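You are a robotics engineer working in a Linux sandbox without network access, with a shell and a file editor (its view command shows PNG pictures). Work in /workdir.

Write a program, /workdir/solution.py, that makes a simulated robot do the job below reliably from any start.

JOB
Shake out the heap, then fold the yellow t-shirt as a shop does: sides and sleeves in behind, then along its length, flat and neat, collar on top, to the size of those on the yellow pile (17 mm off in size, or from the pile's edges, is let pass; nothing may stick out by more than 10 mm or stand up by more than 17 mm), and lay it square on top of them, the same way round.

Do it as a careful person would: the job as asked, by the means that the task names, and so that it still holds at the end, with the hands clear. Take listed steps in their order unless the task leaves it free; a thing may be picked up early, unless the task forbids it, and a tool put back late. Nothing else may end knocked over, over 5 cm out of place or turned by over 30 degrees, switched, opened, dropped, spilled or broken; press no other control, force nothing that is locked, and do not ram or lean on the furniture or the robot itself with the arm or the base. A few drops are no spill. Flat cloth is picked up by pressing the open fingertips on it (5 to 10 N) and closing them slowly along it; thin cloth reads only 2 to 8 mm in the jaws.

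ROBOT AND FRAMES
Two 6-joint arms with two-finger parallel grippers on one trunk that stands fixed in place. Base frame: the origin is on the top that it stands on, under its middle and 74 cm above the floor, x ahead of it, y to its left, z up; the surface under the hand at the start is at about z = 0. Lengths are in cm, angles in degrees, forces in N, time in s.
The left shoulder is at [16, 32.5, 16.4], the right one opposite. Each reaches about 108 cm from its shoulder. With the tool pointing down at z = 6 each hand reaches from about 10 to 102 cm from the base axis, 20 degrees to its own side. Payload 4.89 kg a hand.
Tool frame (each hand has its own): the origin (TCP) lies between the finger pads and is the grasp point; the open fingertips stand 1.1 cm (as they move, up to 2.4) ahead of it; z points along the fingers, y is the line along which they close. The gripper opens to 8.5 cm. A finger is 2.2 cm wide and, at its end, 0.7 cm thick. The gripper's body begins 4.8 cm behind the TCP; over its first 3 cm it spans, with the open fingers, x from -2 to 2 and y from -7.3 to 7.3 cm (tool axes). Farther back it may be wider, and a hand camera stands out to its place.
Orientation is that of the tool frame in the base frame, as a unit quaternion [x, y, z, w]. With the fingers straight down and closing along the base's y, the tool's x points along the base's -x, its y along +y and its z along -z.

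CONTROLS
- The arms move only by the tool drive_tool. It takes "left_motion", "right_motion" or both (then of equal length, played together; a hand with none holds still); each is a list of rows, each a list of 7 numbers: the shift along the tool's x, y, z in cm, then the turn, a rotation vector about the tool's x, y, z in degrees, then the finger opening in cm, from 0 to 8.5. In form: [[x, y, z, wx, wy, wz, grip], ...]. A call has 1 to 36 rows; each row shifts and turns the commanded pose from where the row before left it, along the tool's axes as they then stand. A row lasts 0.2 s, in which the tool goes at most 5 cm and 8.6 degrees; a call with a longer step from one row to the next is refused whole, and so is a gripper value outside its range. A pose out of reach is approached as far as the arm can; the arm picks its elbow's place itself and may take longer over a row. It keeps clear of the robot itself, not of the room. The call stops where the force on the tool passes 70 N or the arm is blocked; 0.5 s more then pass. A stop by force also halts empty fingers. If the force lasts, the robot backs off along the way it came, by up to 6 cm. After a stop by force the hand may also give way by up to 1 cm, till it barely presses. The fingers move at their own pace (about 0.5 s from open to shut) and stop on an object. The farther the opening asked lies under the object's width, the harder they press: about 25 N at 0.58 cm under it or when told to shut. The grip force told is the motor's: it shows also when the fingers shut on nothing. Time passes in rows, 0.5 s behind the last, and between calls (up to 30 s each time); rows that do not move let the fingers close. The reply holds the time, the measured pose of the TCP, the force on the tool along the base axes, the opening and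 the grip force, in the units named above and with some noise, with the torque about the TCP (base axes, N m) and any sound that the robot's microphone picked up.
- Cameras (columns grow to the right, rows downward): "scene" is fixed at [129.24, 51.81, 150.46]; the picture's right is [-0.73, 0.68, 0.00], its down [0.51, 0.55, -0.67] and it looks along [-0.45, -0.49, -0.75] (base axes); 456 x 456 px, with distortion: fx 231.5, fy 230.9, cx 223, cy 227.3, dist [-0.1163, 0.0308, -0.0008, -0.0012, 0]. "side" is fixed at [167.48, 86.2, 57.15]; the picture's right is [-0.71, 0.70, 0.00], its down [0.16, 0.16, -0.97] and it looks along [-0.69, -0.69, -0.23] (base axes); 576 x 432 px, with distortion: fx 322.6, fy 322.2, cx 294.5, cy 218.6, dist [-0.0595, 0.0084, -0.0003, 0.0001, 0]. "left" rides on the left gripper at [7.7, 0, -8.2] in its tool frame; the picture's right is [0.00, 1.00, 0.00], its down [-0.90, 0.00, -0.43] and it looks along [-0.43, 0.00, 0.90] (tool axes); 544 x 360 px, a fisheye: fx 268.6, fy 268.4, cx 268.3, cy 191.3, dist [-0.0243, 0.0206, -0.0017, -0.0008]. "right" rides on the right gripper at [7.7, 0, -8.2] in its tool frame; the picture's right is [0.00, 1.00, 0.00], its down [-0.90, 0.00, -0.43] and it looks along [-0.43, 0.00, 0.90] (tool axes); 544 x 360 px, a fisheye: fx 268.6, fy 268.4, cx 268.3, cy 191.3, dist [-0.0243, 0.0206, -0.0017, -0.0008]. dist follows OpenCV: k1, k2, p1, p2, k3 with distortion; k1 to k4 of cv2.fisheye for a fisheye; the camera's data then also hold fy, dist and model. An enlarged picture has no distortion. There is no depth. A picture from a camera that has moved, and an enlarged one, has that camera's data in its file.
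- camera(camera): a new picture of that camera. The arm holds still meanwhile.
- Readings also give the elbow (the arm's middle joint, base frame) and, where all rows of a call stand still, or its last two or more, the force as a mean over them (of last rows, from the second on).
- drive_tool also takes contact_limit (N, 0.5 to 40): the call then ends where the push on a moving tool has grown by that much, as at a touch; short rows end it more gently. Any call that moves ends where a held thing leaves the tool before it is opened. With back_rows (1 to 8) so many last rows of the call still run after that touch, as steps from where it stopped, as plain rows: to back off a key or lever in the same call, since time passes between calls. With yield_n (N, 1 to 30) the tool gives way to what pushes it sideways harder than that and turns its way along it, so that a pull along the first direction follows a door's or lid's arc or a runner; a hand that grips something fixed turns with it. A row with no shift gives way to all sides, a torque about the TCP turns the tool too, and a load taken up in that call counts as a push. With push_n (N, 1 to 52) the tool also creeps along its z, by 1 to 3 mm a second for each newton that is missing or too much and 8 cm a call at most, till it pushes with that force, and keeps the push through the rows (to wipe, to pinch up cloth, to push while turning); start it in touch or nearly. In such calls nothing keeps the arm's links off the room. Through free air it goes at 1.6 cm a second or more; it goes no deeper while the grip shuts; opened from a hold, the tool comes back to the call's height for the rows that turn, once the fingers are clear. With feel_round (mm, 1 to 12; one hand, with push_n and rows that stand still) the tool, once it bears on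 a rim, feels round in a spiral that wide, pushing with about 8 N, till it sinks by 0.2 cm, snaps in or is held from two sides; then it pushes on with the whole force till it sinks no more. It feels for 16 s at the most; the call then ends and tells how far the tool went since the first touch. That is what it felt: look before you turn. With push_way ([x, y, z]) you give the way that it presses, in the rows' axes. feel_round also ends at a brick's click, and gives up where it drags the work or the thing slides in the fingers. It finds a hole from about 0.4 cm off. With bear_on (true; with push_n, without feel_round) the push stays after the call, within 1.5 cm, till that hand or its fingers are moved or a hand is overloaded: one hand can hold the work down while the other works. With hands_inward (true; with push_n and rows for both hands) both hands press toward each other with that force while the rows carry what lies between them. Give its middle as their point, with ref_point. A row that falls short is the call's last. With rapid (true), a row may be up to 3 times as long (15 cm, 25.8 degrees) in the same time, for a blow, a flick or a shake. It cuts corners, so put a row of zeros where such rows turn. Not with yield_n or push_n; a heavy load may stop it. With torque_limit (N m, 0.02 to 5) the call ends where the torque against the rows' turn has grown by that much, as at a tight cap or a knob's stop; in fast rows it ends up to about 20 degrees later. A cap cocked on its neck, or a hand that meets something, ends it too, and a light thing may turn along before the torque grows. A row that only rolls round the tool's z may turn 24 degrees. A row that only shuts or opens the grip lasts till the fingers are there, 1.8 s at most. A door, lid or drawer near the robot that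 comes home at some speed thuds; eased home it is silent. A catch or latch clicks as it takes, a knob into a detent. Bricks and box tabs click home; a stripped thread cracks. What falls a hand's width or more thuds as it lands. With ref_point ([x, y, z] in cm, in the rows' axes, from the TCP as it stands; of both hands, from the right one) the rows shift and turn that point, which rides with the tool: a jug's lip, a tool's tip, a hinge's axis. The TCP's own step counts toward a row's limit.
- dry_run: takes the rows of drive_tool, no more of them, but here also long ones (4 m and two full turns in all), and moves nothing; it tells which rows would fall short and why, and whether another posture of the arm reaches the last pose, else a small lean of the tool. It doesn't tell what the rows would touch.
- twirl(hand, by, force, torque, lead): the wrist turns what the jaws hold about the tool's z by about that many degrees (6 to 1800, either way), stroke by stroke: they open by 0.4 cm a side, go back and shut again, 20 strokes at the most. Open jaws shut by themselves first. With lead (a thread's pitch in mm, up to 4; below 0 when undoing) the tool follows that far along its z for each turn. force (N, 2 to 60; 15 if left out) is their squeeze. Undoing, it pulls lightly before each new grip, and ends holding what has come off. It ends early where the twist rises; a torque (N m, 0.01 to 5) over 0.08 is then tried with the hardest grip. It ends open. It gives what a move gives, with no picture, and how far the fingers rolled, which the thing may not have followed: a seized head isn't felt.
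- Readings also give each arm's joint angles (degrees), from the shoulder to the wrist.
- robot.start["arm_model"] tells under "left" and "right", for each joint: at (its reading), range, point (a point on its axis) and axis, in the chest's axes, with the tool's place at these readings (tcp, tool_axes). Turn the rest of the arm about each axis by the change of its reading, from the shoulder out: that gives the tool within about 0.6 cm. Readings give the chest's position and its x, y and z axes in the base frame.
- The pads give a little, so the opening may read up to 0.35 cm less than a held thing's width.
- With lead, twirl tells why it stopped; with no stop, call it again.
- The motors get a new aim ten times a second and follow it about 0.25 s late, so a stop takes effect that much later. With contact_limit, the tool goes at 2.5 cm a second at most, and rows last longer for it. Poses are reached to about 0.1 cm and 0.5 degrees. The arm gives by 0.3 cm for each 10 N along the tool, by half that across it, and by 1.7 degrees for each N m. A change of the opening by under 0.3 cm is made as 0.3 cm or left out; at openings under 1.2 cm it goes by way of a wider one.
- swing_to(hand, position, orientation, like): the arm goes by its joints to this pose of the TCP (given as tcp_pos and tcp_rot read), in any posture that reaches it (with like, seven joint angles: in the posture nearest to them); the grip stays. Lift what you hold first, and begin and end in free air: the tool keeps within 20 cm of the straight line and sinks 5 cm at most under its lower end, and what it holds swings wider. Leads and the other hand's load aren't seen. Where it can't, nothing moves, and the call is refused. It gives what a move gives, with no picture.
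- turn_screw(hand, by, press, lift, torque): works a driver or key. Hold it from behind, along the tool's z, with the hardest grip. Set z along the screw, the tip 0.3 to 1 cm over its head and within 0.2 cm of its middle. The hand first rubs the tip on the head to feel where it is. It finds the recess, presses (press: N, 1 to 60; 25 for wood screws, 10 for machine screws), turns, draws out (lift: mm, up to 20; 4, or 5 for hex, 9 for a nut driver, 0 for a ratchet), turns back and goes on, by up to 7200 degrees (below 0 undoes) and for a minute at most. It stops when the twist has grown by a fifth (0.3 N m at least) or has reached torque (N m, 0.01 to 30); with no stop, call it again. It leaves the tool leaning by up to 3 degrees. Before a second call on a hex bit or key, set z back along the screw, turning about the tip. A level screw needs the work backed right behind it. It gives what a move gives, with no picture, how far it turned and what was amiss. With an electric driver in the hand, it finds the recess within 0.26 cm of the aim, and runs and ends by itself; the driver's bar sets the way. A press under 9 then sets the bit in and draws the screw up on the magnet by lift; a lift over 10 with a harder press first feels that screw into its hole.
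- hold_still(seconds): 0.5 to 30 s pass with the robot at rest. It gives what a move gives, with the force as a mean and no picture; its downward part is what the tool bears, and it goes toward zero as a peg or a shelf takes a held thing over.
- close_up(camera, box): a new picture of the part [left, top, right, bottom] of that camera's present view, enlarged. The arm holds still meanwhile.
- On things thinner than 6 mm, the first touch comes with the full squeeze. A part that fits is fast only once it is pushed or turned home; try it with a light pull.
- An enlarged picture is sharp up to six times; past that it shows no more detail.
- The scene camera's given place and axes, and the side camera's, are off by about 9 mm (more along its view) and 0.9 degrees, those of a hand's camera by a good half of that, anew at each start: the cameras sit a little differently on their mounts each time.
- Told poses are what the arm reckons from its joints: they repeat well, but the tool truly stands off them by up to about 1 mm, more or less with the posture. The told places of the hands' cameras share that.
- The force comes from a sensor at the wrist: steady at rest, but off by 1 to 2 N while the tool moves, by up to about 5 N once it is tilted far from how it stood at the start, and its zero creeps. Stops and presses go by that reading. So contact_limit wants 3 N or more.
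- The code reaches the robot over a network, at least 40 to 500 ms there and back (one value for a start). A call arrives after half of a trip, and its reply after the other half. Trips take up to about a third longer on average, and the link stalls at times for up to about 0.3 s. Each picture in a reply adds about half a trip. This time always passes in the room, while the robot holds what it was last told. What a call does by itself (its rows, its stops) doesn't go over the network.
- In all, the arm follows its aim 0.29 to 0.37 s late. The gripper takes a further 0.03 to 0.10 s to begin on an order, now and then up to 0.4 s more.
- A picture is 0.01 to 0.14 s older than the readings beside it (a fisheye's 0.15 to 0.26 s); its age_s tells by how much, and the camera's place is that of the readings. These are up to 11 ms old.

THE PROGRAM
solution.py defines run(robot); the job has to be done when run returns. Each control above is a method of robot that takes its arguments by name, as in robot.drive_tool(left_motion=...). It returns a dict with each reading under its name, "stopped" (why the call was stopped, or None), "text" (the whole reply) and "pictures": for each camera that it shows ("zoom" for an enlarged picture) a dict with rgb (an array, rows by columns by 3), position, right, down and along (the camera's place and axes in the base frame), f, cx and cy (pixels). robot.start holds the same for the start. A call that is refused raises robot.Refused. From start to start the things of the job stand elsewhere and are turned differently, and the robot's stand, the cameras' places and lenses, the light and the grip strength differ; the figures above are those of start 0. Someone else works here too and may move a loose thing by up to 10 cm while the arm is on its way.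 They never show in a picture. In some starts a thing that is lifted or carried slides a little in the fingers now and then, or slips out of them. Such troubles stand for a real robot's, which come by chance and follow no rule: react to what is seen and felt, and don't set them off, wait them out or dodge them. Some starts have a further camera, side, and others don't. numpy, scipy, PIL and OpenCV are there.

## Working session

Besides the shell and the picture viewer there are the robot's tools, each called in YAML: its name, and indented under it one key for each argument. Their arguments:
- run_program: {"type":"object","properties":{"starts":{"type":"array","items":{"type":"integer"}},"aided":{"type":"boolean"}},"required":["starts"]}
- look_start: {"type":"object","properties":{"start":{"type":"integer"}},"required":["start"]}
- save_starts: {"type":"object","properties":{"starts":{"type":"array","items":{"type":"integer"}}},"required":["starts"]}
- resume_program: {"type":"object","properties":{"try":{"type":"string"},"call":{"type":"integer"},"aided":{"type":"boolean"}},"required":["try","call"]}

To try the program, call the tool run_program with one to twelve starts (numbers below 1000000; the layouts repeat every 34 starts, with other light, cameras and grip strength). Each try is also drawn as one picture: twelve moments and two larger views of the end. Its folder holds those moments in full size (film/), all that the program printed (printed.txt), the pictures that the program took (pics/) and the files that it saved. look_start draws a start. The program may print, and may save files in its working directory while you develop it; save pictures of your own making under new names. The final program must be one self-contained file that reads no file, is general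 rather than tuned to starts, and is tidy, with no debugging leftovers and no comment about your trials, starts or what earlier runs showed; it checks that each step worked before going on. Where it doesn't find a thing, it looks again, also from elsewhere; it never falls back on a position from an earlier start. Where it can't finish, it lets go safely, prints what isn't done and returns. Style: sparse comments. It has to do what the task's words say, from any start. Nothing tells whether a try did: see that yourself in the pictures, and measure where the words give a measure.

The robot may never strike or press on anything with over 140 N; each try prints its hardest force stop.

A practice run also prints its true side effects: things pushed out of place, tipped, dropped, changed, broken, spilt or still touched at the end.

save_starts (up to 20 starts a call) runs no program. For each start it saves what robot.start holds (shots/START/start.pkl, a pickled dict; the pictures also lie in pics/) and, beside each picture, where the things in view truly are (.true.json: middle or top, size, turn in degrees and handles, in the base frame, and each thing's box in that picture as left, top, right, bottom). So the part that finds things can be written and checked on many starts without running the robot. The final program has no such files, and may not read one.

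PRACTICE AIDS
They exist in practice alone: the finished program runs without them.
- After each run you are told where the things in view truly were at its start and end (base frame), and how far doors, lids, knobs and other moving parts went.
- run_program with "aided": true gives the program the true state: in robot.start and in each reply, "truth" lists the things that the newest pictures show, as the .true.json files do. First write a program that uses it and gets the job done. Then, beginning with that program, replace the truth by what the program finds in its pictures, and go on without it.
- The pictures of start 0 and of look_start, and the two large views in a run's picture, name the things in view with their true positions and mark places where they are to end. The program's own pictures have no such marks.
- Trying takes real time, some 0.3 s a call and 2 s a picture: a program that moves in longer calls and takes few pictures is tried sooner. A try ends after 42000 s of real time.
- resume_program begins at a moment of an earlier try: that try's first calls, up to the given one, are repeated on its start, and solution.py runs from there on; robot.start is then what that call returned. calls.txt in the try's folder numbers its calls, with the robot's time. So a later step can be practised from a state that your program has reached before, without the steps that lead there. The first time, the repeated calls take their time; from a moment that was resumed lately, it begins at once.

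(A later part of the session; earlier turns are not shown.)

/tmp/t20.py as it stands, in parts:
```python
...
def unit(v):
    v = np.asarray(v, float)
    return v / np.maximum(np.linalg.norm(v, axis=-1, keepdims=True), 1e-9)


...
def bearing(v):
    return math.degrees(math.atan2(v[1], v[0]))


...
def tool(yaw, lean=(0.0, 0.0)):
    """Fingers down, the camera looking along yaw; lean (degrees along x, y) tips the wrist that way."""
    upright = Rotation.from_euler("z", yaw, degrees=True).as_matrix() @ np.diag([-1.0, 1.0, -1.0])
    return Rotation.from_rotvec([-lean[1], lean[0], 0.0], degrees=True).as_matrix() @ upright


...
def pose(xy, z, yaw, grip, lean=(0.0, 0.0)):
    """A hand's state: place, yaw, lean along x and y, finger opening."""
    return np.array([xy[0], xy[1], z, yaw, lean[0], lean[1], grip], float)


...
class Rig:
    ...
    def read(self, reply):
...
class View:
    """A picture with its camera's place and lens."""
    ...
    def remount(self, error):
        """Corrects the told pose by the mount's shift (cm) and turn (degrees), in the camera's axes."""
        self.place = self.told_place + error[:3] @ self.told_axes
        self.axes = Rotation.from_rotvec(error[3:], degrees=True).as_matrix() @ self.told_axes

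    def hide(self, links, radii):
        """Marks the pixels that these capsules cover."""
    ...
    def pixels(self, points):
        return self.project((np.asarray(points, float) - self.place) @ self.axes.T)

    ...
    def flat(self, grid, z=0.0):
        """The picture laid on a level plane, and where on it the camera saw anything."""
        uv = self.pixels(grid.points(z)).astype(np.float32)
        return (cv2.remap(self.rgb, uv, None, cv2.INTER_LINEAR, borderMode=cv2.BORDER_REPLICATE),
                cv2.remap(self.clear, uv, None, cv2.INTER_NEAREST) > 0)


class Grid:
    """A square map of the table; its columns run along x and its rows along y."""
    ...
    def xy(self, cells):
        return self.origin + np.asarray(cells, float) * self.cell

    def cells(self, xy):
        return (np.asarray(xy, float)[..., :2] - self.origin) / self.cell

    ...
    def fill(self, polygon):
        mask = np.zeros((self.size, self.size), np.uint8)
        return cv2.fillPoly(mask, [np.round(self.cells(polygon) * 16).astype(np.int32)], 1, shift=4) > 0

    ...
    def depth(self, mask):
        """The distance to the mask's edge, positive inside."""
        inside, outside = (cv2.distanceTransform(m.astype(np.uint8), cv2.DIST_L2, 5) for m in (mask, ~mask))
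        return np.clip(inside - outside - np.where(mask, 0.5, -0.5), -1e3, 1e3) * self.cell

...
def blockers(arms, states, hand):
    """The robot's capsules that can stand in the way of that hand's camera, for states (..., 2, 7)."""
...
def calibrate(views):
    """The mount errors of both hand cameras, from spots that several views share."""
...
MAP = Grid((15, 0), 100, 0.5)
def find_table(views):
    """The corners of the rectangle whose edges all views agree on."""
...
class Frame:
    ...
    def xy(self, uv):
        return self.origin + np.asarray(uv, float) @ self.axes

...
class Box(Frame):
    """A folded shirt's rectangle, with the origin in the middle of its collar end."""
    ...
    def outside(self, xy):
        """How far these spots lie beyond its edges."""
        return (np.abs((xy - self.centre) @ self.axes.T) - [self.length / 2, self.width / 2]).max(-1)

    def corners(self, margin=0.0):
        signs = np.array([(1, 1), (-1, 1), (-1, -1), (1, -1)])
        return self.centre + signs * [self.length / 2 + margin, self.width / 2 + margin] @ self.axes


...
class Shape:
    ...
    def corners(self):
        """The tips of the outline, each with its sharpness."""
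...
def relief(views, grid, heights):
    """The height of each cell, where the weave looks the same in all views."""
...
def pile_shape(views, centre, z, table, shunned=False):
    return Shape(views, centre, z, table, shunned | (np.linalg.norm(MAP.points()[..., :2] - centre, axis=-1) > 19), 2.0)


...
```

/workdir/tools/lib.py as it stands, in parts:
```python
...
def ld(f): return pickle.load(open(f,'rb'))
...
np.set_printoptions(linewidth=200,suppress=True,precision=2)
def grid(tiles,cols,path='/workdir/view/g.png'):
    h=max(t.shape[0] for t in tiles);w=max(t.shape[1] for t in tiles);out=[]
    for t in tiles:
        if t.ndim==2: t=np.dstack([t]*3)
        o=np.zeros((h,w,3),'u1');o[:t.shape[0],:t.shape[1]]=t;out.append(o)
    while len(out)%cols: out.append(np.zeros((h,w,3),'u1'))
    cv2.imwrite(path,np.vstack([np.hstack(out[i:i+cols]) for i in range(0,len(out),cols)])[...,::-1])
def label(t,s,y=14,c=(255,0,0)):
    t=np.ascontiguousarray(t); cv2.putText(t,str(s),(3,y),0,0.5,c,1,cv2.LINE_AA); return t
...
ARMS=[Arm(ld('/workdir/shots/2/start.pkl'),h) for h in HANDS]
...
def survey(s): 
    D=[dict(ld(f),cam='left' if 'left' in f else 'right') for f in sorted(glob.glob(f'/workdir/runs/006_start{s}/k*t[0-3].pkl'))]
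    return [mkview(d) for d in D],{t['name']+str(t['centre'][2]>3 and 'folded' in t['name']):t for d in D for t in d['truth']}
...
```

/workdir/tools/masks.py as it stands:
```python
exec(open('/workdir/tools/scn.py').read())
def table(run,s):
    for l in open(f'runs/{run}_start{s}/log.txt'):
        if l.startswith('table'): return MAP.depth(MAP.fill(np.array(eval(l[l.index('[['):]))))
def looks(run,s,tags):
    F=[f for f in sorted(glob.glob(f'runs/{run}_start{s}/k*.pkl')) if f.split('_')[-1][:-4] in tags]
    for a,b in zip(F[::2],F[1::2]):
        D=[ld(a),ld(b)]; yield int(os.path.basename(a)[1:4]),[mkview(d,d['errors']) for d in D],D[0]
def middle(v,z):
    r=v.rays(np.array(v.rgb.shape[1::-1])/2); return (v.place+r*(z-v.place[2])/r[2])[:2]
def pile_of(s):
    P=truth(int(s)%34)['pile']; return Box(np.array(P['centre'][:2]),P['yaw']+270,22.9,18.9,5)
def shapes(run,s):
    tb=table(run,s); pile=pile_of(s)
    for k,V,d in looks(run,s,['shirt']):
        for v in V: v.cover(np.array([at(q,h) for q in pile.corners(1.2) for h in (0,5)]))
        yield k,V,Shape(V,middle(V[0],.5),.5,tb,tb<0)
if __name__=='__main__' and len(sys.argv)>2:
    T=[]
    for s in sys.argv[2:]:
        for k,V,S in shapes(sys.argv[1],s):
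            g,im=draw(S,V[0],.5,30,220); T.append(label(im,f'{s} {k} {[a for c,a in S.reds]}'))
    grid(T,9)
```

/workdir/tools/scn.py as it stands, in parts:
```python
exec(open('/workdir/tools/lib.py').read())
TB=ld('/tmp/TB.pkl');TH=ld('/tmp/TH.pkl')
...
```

View /workdir/view/a.png

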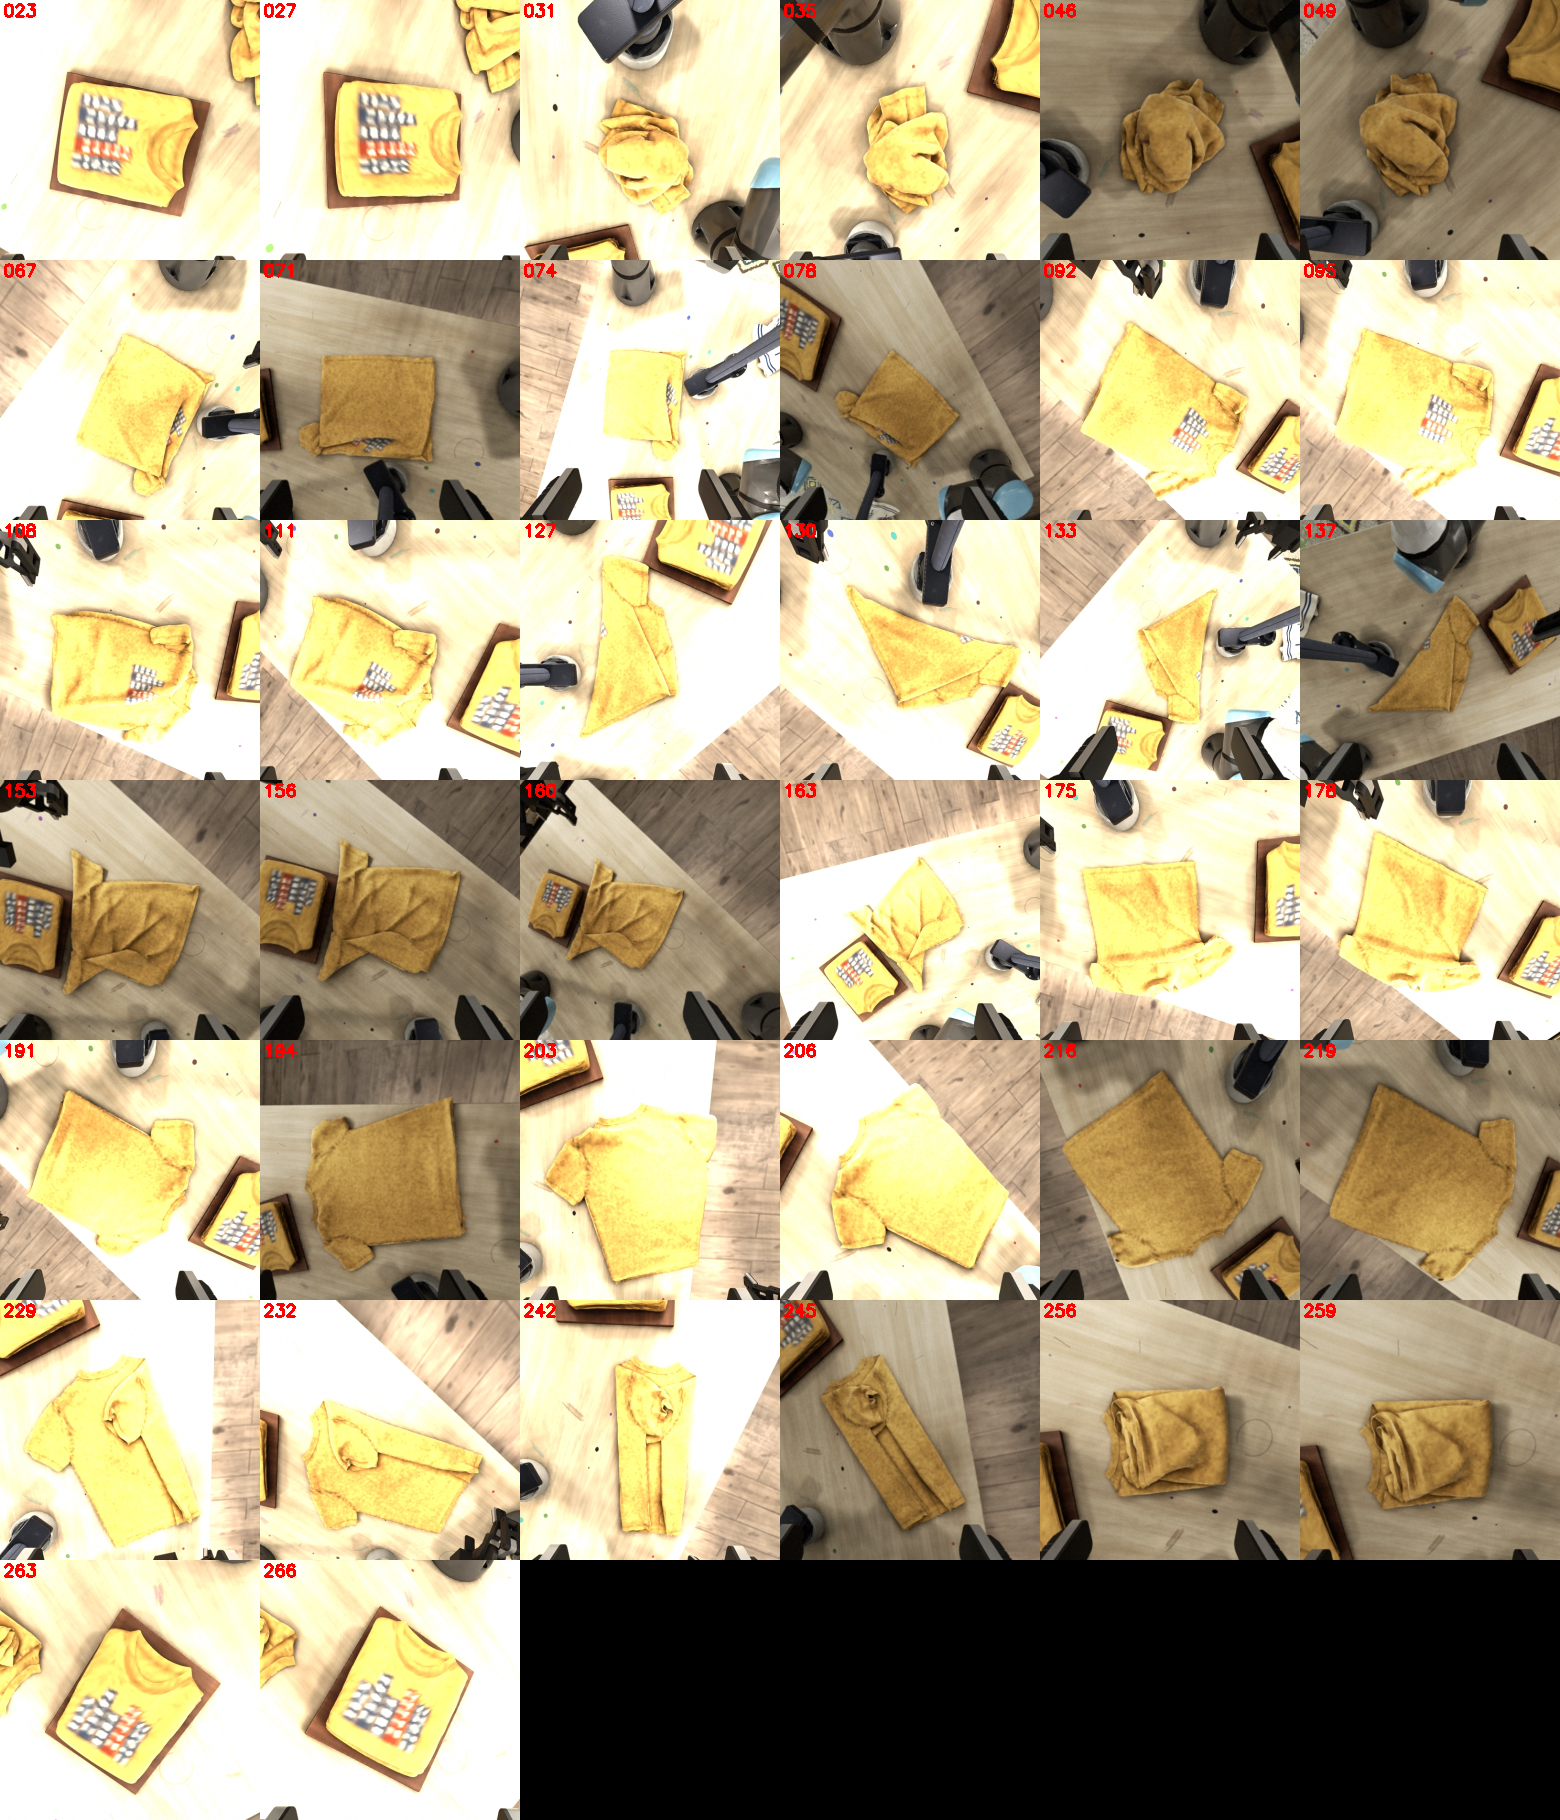

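View /workdir/view/b.png

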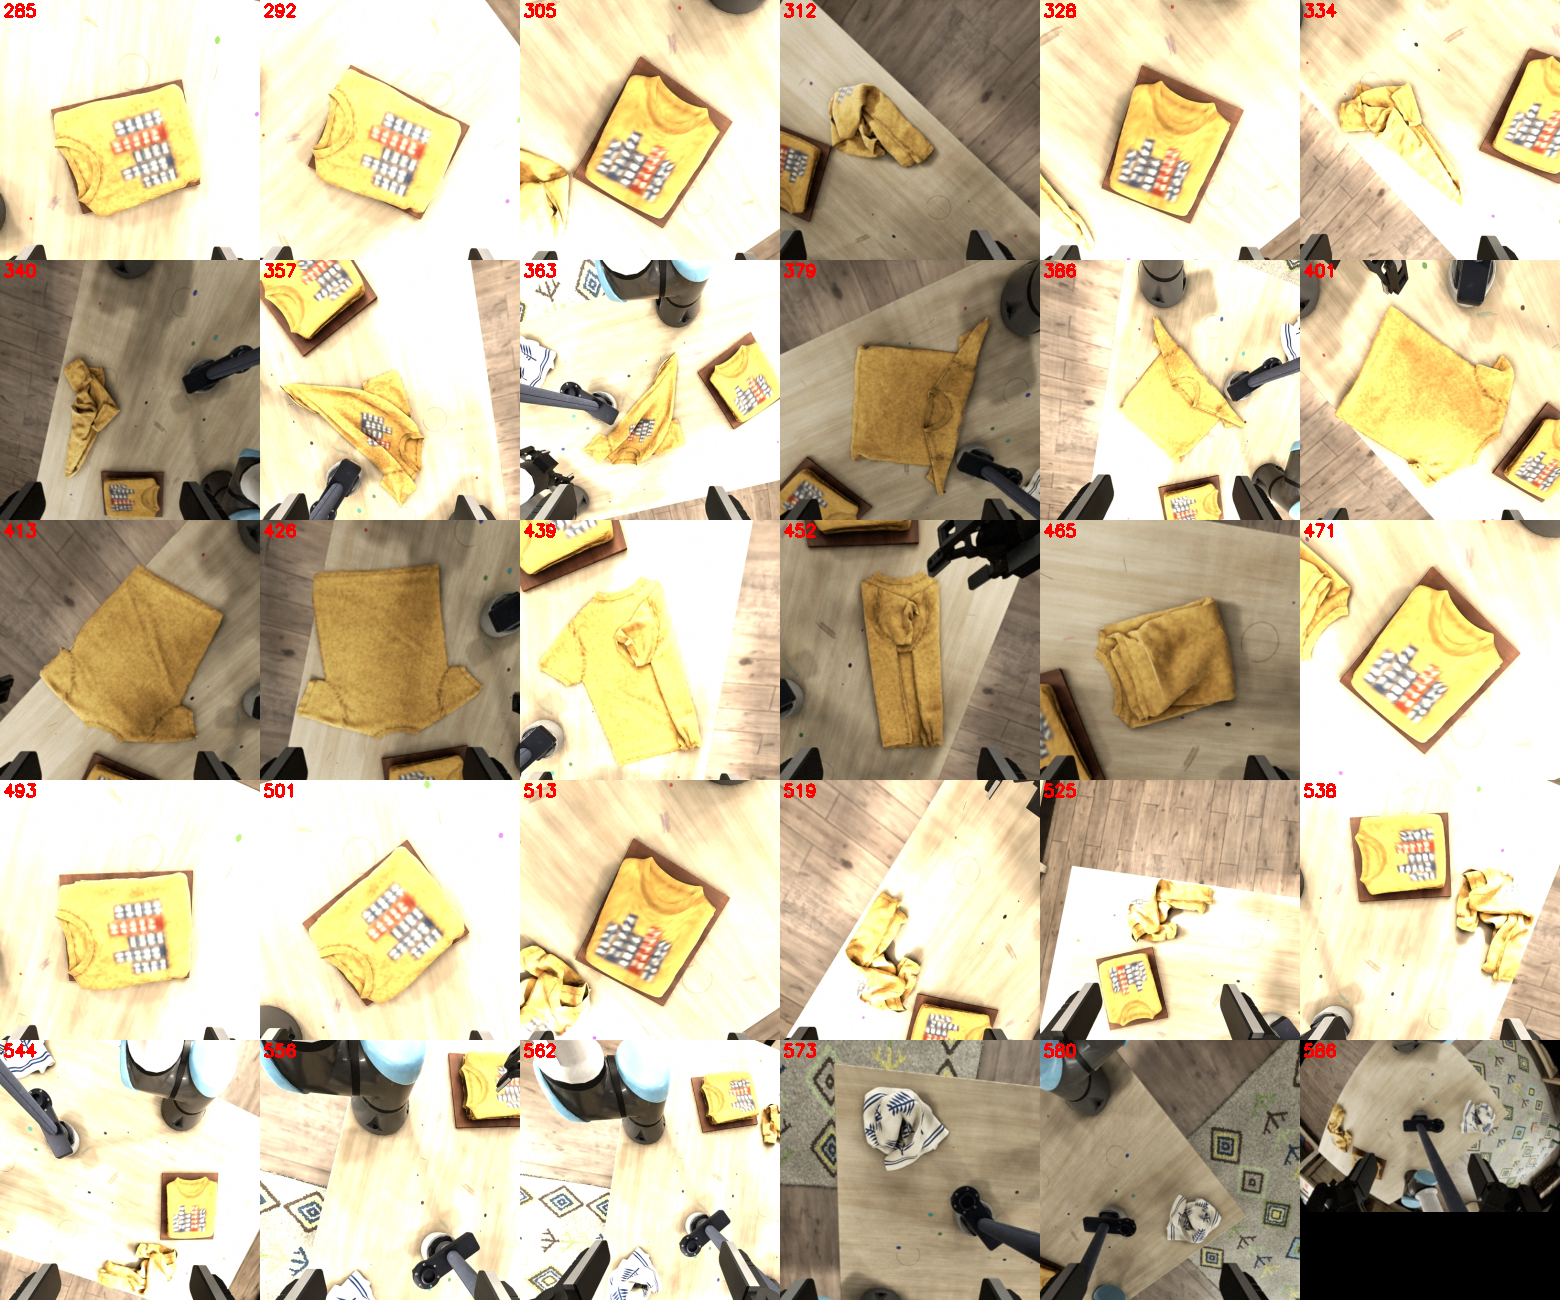

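```bash
cd /workdir; cat > /tmp/ends.py <<'E'
import sys,glob,os,numpy as np,cv2
T=[];W=390
for s in sys.argv[2:]:
    fs=sorted(glob.glob(f'runs/{sys.argv[1]}_start{s}/pics/*zoom.png'))
    for f in fs[-2:]:
        im=cv2.imread(f); k=W/max(im.shape[:2]); im=cv2.resize(im,None,fx=k,fy=k,interpolation=cv2.INTER_AREA); t=np.zeros((W,W,3),'u1'); t[:im.shape[0],:im.shape[1]]=im
        cv2.putText(t,s+' '+os.path.basename(f)[:3],(3,16),0,.55,(0,0,255),2); T.append(t)
n=4
while len(T)%n: T.append(T[0]*0)
cv2.imwrite('view/g.png',np.vstack([np.hstack(T[k:k+n]) for k in range(0,len(T),n)]))
E
python /tmp/ends.py 020 211683 579619 932414 86035 700125 323555; cp view/g.png view/a.png; python /tmp/ends.py 020 662078 952065 567385 549492 26398; cat /tmp/top3.py; cat tools/lib.py; ls runs/020_start211683/film; cat runs/020_start211683/pics/003_left.json
```

```text
import sys; ARGS=sys.argv[1:]; sys.argv=sys.argv[:1]
exec(open('/workdir/tools/masks.py').read())
log=lambda *a:None
run=ARGS[0]; T=[]
for s in ARGS[1:]:
    tb=table(run,s); P=pile_of(s); pile=None
    for k,V,d in looks(run,s,['pile']):
        if dist(middle(V[0],5),P.centre)<12:
            c=pile.centre if pile else P.centre; pile=as_pile(V,c,tb) or pile
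    for k,V,d in list(looks(run,s,['final']))[:1]:
        t=[t for t in d['truth'] if t['name']=='yellow t-shirt'][0]
        class GG(Grid):
            def points(self,z=0.0):
                uv=Grid.points(self)[...,:2]; return np.dstack([pile.xy(uv),z+0*uv[...,0]])
        gg=GG((11.4,0),16,0.1); H=relief(V,gg,np.arange(2,16,.25))
        print(s,k,{a:t[a] for a in t if a not in('box','name')}); print('   pile',pile.centre.round(2),round(pile.angle,1),'true',P.centre,P.angle, 'corners uv',P.uv(np.array(t['own_corners'])[:,:2]).round(1).tolist(), P.uv(t['neck'][:2]).round(1))
        im=cv2.remap(V[0].rgb,V[0].pixels(gg.points(7)).astype('f4'),None,1)
        hm=cv2.applyColorMap(np.clip((H-4.5)*255/5,0,255).astype('u1'),cv2.COLORMAP_JET)[...,::-1].copy()
        for I in (im,hm): cv2.polylines(I,[gg.cells(pile.uv(P.corners())).round().astype('i4')],True,(0,0,255) if I is im else (255,255,255))
        T+=[label(im,f"{s} top {t['top_z']}"),hm]
grid(T,6)
import glob,pickle,re,sys,os,json,time
for _f in sorted(glob.glob('/workdir/src/[a-y]_*.py')): exec(compile(open(_f).read(),_f,'exec'))
def ld(f): return pickle.load(open(f,'rb'))
def log(*a): print(*a)
def keep(*a): pass
np.set_printoptions(linewidth=200,suppress=True,precision=2)
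def grid(tiles,cols,path='/workdir/view/g.png'):
    h=max(t.shape[0] for t in tiles);w=max(t.shape[1] for t in tiles);out=[]
    for t in tiles:
        if t.ndim==2: t=np.dstack([t]*3)
        o=np.zeros((h,w,3),'u1');o[:t.shape[0],:t.shape[1]]=t;out.append(o)
    while len(out)%cols: out.append(np.zeros((h,w,3),'u1'))
    cv2.imwrite(path,np.vstack([np.hstack(out[i:i+cols]) for i in range(0,len(out),cols)])[...,::-1])
def label(t,s,y=14,c=(255,0,0)):
    t=np.ascontiguousarray(t); cv2.putText(t,str(s),(3,y),0,0.5,c,1,cv2.LINE_AA); return t
class Stub:
    def __init__(s,state): s.state=state; s.arms=ARMS
ARMS=[Arm(ld('/workdir/shots/2/start.pkl'),h) for h in HANDS]
def mkview(d,errors=None):
    i=HANDS.index(d['cam']); v=View(d['pic'],i); v.hide(*blockers(ARMS,d['state'],i))
    if errors is not None: v.remount(errors[i])
    return v
SURVEYS=[0,1,2,9,12,15,17,18,20,27,28,32]
def survey(s): 
    D=[dict(ld(f),cam='left' if 'left' in f else 'right') for f in sorted(glob.glob(f'/workdir/runs/006_start{s}/k*t[0-3].pkl'))]
    return [mkview(d) for d in D],{t['name']+str(t['centre'][2]>3 and 'folded' in t['name']):t for d in D for t in d['truth']}
def draw(S,V,z=0.3,half=32,px=320):
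    g=Grid(S.centre,half,2*half/px); im=V.flat(g,z)[0].copy()
    for c,ar in S.reds: cv2.circle(im,tuple(int(x) for x in g.cells(c)),int((ar/3.14)**.5/g.cell),(0,0,255),1)
    cv2.polylines(im,[g.cells(S.rim).round().astype('i4')],True,(0,130,0)); return g,im
00_0s.png
01_18s.png
02_44s.png
03_92s.png
04_122s.png
05_155s.png
06_188s.png
07_233s.png
08_279s.png
09_329s.png
10_408s.png
11_460s.png
{"position": [41.56, 26.0, 59.1], "right": [-0.001, 1.0, 0.0004], "down": [0.9541, 0.0008, 0.2997], "along": [0.2997, 0.0006, -0.9541], "f": 268.6, "cx": 268.3, "cy": 191.3, "fy": 268.4, "dist": [-0.0243, 0.0206, -0.0017, -0.0008], "model": "fisheye", "age_s": 0.2}
```

View /workdir/view/a.png

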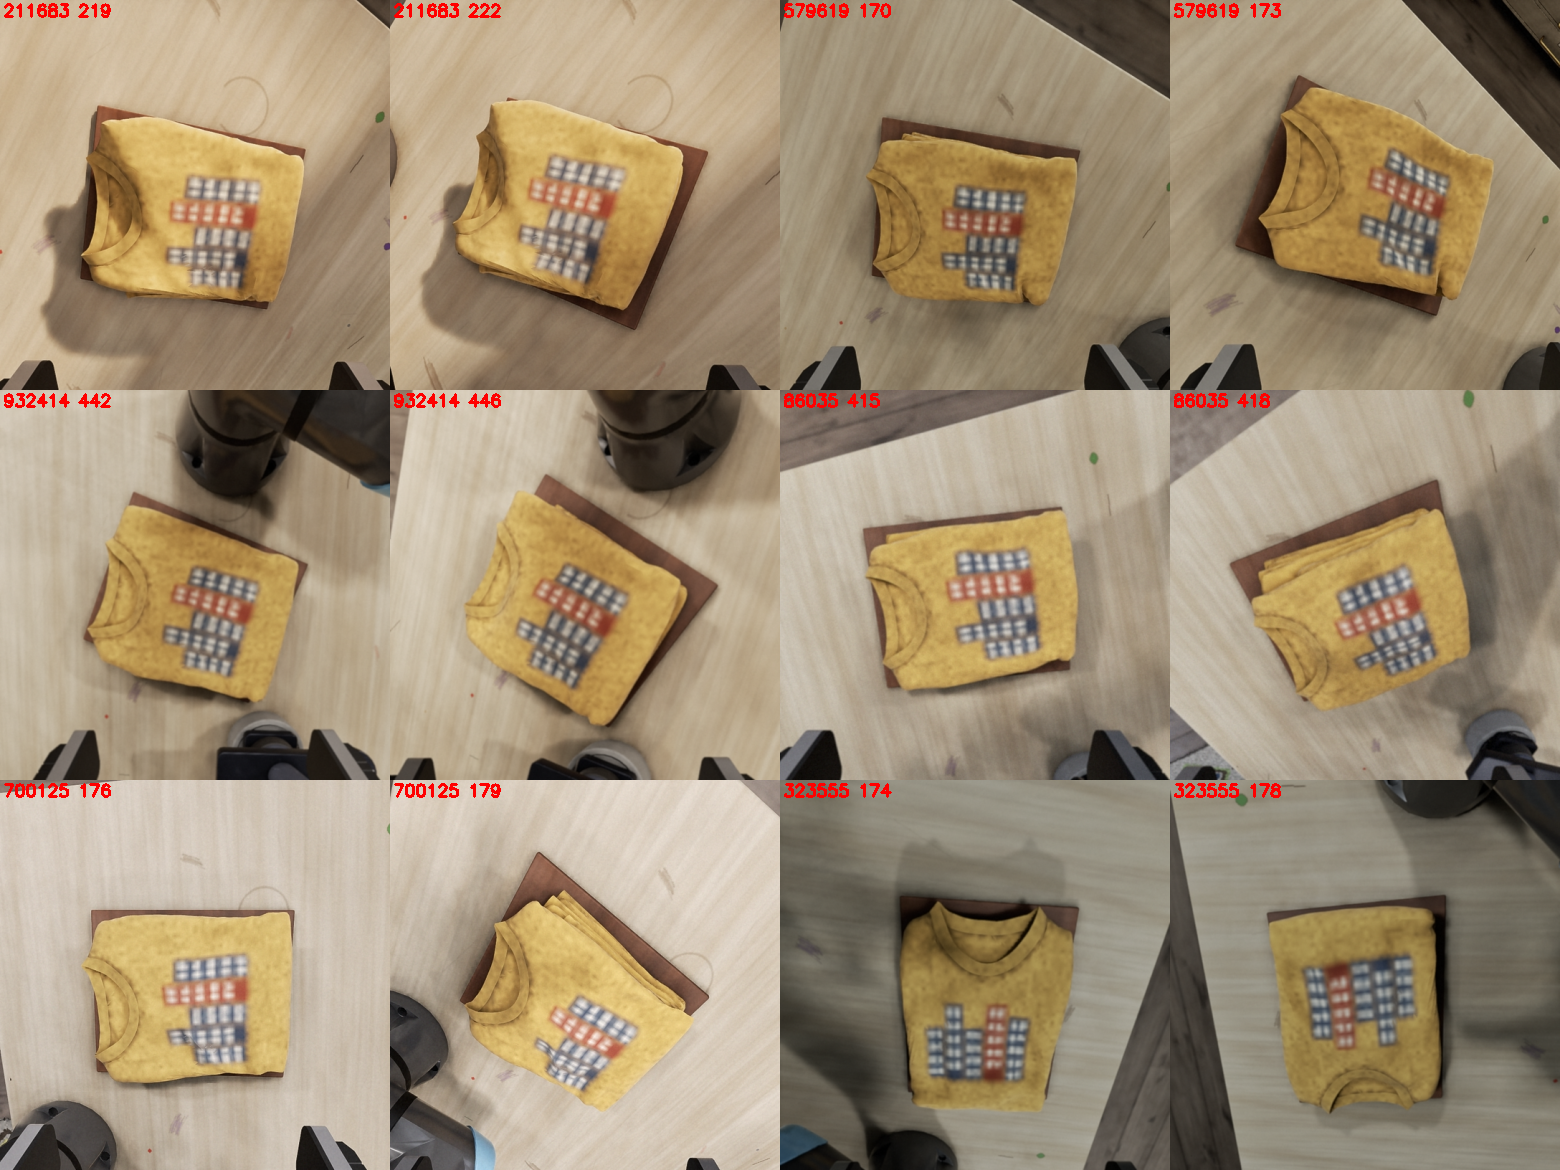

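View /workdir/view/g.png

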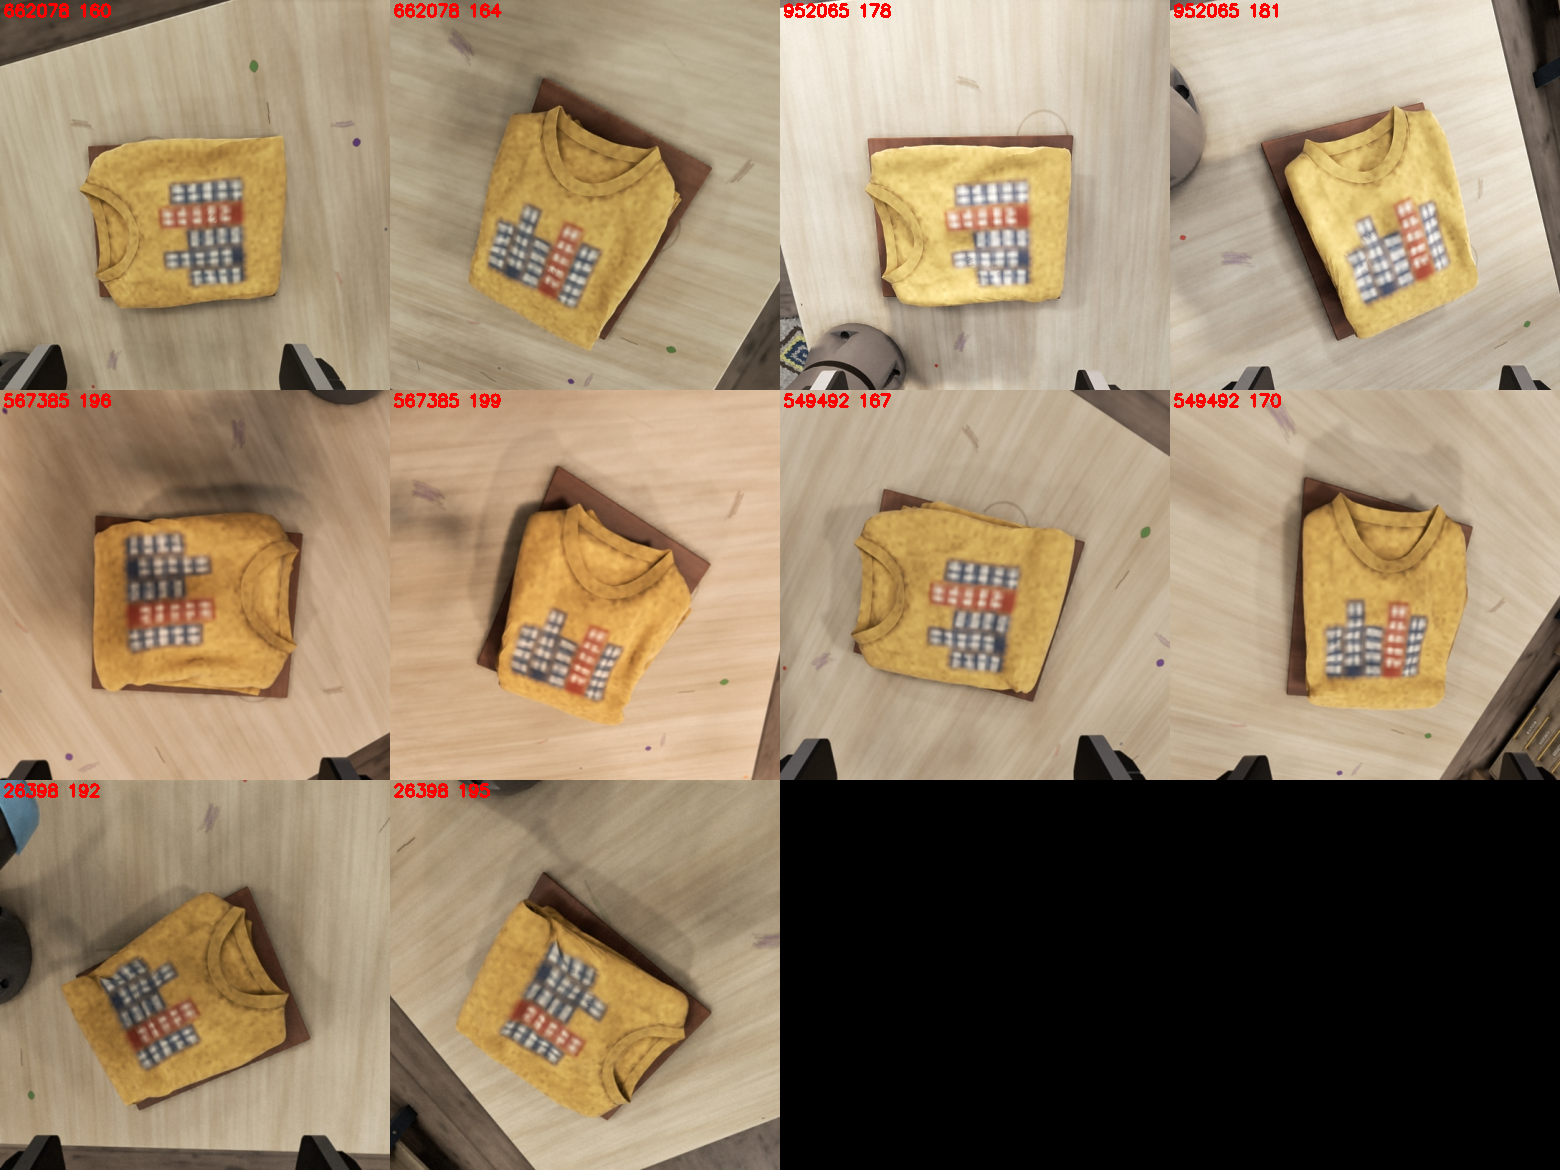

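```bash
cd /workdir; cat > tools/td.py <<'E'
"""offline access to the pictures of a tidy run"""
exec(open('/workdir/tools/lib.py').read())
log=lambda *a:None
MP=np.array([7.7,0,-8.2]); MA=np.array([[0,1,0],[-.902,0,-.431],[-.431,0,.902]])
def pic(f):
    p=json.load(open(f[:-4]+'.json')); p['rgb']=cv2.imread(f)[...,::-1].copy(); return p
def state_of(p):
    rot=(MA.T@np.array([p['right'],p['down'],p['along']])).T; rot=Rotation.from_matrix(rot).as_matrix()
    lean=unit(-rot[:2,2])*math.degrees(math.acos(min(1,-rot[2,2]))); yaw=bearing(-(tool(0,lean)@tool(0).T).T[:2]@rot[:,0])
    return np.array([*(np.array(p['position'])-rot@MP),yaw,*lean,8.5])
def viewof(p,i,other=None):
    v=View(p,i); st=np.array([state_of(p)]*2); st[1-i]=other if other is not None else pose(ARMS[1-i].base[:2]+[0,36*(1-2*(1-i))],30,0,8.5)
    v.hide(*blockers(ARMS,st,i)); v.state=st; return v
class Run:
    def __init__(s,run,start):
        s.d=d=f'/workdir/runs/{run}_start{start}'; s.files={int(os.path.basename(f)[:3]):f for f in sorted(glob.glob(d+'/pics/*.png')) if not os.path.basename(f).startswith('000')}
        ks=sorted(s.files)[:8]; P=[pic(s.files[k]) for k in ks]
        s.survey=[viewof(p,n%2,state_of(P[n^1])) for n,p in enumerate(P)]; s.rest=sorted(s.files)[8:]
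        c=f'/tmp/cal_{run}_{start}.pkl'
        if not os.path.exists(c):
            e=calibrate(s.survey); pickle.dump((e,find_table(s.survey)),open(c,'wb'))
        s.errors,s.corners=ld(c); s.tmask=MAP.fill(s.corners); s.table=MAP.depth(s.tmask)
        for v in s.survey: v.remount(s.errors[v.hand])
        s.ref=[]
        for i in (0,1):
            F=[v.flat(MAP) for v in s.survey[i::2]]; s.ref.append((sum(np.log(a+8.)*b[...,None] for a,b in F)/np.maximum(sum(b*1. for a,b in F),1)[...,None],sum(b*1 for a,b in F)>0))
    def view(s,k,hand=None):
        f=s.files[k]; p=pic(f)
        if hand is None and 'zoom' not in f: hand=int('right' in f)
        if hand is None:
            v=View(p); a,b=v.flat(MAP); m=b&(s.table>2)&s.ref[0][1]&s.ref[1][1]
            d=[np.median(np.log(a+8.)[m]-r[m],0) for r,_ in s.ref]; d=[abs(x.mean())+3*np.abs(x-x.mean()).sum() for x in d]; hand=int(np.argmin(d)); s.margin=d
        v=viewof(p,hand); v.remount(s.errors[hand]); return v
    def pair(s,k):
        n=s.rest.index(k); return [s.view(k),s.view(s.rest[n+1])]
E
cat > /tmp/end20.py <<'E'
exec(open('/workdir/tools/td.py').read())
TR={211683:(39.1,31.7,68),579619:(42.7,-46.8,-71),932414:(10.7,-19.4,-106),86035:(28.1,-13.4,-52),700125:(34.5,43,42),323555:(34,-49.7,-85),662078:(43.6,34.8,36),952065:(34.5,43,42),567385:(41.7,33.2,13),549492:(41.3,35.6,62),26398:(35.7,-50.1,-66),934795:(39.1,31.7,68)}
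exec(open('/tmp/TR.py').read()) if os.path.exists('/tmp/TR.py') else None
T=[]; run=sys.argv[1]
for a in sys.argv[2:]:
    s,_,k=a.partition(':'); R=Run(run,s); k=int(k) if k else R.rest[-2]; V=R.pair(k); x,y,yaw=TR[int(s)]; P=Box(np.array([x,y]),yaw+270,22.9,18.9,5.0)
    class GG(Grid):
        def points(self,z=0.0):
            uv=Grid.points(self)[...,:2]; return np.dstack([P.xy(uv),z+0*uv[...,0]])
    gg=GG((11.45,0),16,0.1); H=relief(V,gg,np.arange(2,16,.25))
    out=[]
    for z in (5.6,6.3):
        sh=pile_shape(V,P.centre,z,R.table); u,v=P.uv(sh.rim).T
        out.append(np.array([-u.min(),u.max()-22.9,v.max()-9.45,-v.min()-9.45]).round(1))
    inner=P.outside(gg.points()[...,:2])<-1.5; Hm=ndimage.median_filter(H[::3,::3],7)
    print(s,k,[v.hand for v in V],np.round(R.margin,2),'beyond collar/fold/+v/-v',*out,'top %.1f median %.1f'%(Hm[inner[::3,::3]].max(),np.median(H[inner])),flush=True)
    im=cv2.remap(V[0].rgb,V[0].pixels(gg.points(6.8)).astype('f4'),None,1)
    hm=cv2.applyColorMap(np.clip((H-4.5)*255/5,0,255).astype('u1'),cv2.COLORMAP_JET)[...,::-1].copy()
    for I in (im,hm): cv2.polylines(I,[gg.cells(P.uv(P.corners())).round().astype('i4')],True,(0,0,255) if I is im else (255,255,255))
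    cv2.polylines(im,[gg.cells(P.uv(sh.rim)).round().astype('i4')],True,(0,140,0))
    T+=[label(im,f"{s} {k}"),hm]
grid(T,6)
E
export OMP_NUM_THREADS=2; python /tmp/end20.py 020 211683 579619 932414 86035 700125 323555 662078 952065 567385 549492 26398 934795:285 934795:493
```

```text
211683 219 [0, 0] [0.66 0.76] beyond collar/fold/+v/-v [0.  0.6 0.1 0.6] [-0.4  0.4 -0.1  0.3] top 15.2 median 7.4
579619 170 [0, 0] [0.41 0.44] beyond collar/fold/+v/-v [1.3 0.6 0.2 0.5] [0.9 0.4 0.1 0.3] top 8.1 median 7.1
932414 442 [0, 0] [0.04 0.07] beyond collar/fold/+v/-v [-1.   1.2 -0.9  0.9] [-1.4  1.  -1.1  0.7] top 15.6 median 6.8
86035 415 [0, 0] [0.27 0.32] beyond collar/fold/+v/-v [ 1.   1.   0.9 -0.2] [ 0.7  0.8  0.7 -0.7] top 15.7 median 6.9
700125 176 [1, 1] [0.18 0.11] beyond collar/fold/+v/-v [ 0.8  0.1 -0.9  1.2] [ 0.4 -0.1 -1.1  1. ] top 15.8 median 7.7
323555 174 [1, 1] [0.51 0.49] beyond collar/fold/+v/-v [0.4 0.5 0.5 0. ] [-0.   0.4  0.2 -0.1] top 15.2 median 7.4
662078 160 [1, 1] [0.4  0.35] beyond collar/fold/+v/-v [ 0.3  0.9 -0.2  0.6] [ 0.5  0.7 -0.2  0.5] top 15.8 median 10.0
952065 178 [1, 1] [0.45 0.26] beyond collar/fold/+v/-v [ 0.1  0.1 -1.1  0.8] [-0.2 -0.1 -1.2  0.6] top 15.4 median 8.6
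567385 196 [0, 0] [0.37 0.58] beyond collar/fold/+v/-v [-0.   0.1  0.5  0.8] [-0.3 -0.1  0.4  0.5] top 15.1 median 7.7
549492 167 [0, 0] [0.4  0.63] beyond collar/fold/+v/-v [1.3 0.2 0.6 0.6] [ 1.1 -0.1  0.4  0.4] top 15.3 median 7.4
26398 192 [1, 1] [0.45 0.42] beyond collar/fold/+v/-v [-0.5  1.2  0.4  0.4] [-0.9  1.1  0.2  0.1] top 13.3 median 7.5
934795 285 [0, 0] [0.31 0.75] beyond collar/fold/+v/-v [ 0.3  0.3 -0.2  0.7] [-0.4  0.1 -0.4  0.6] top 15.2 median 7.7
934795 493 [0, 0] [0.32 0.74] beyond collar/fold/+v/-v [ 0.3  0.1 -0.4  1.3] [-0.1  0.1 -0.5  1.1] top 15.8 median 7.4
```

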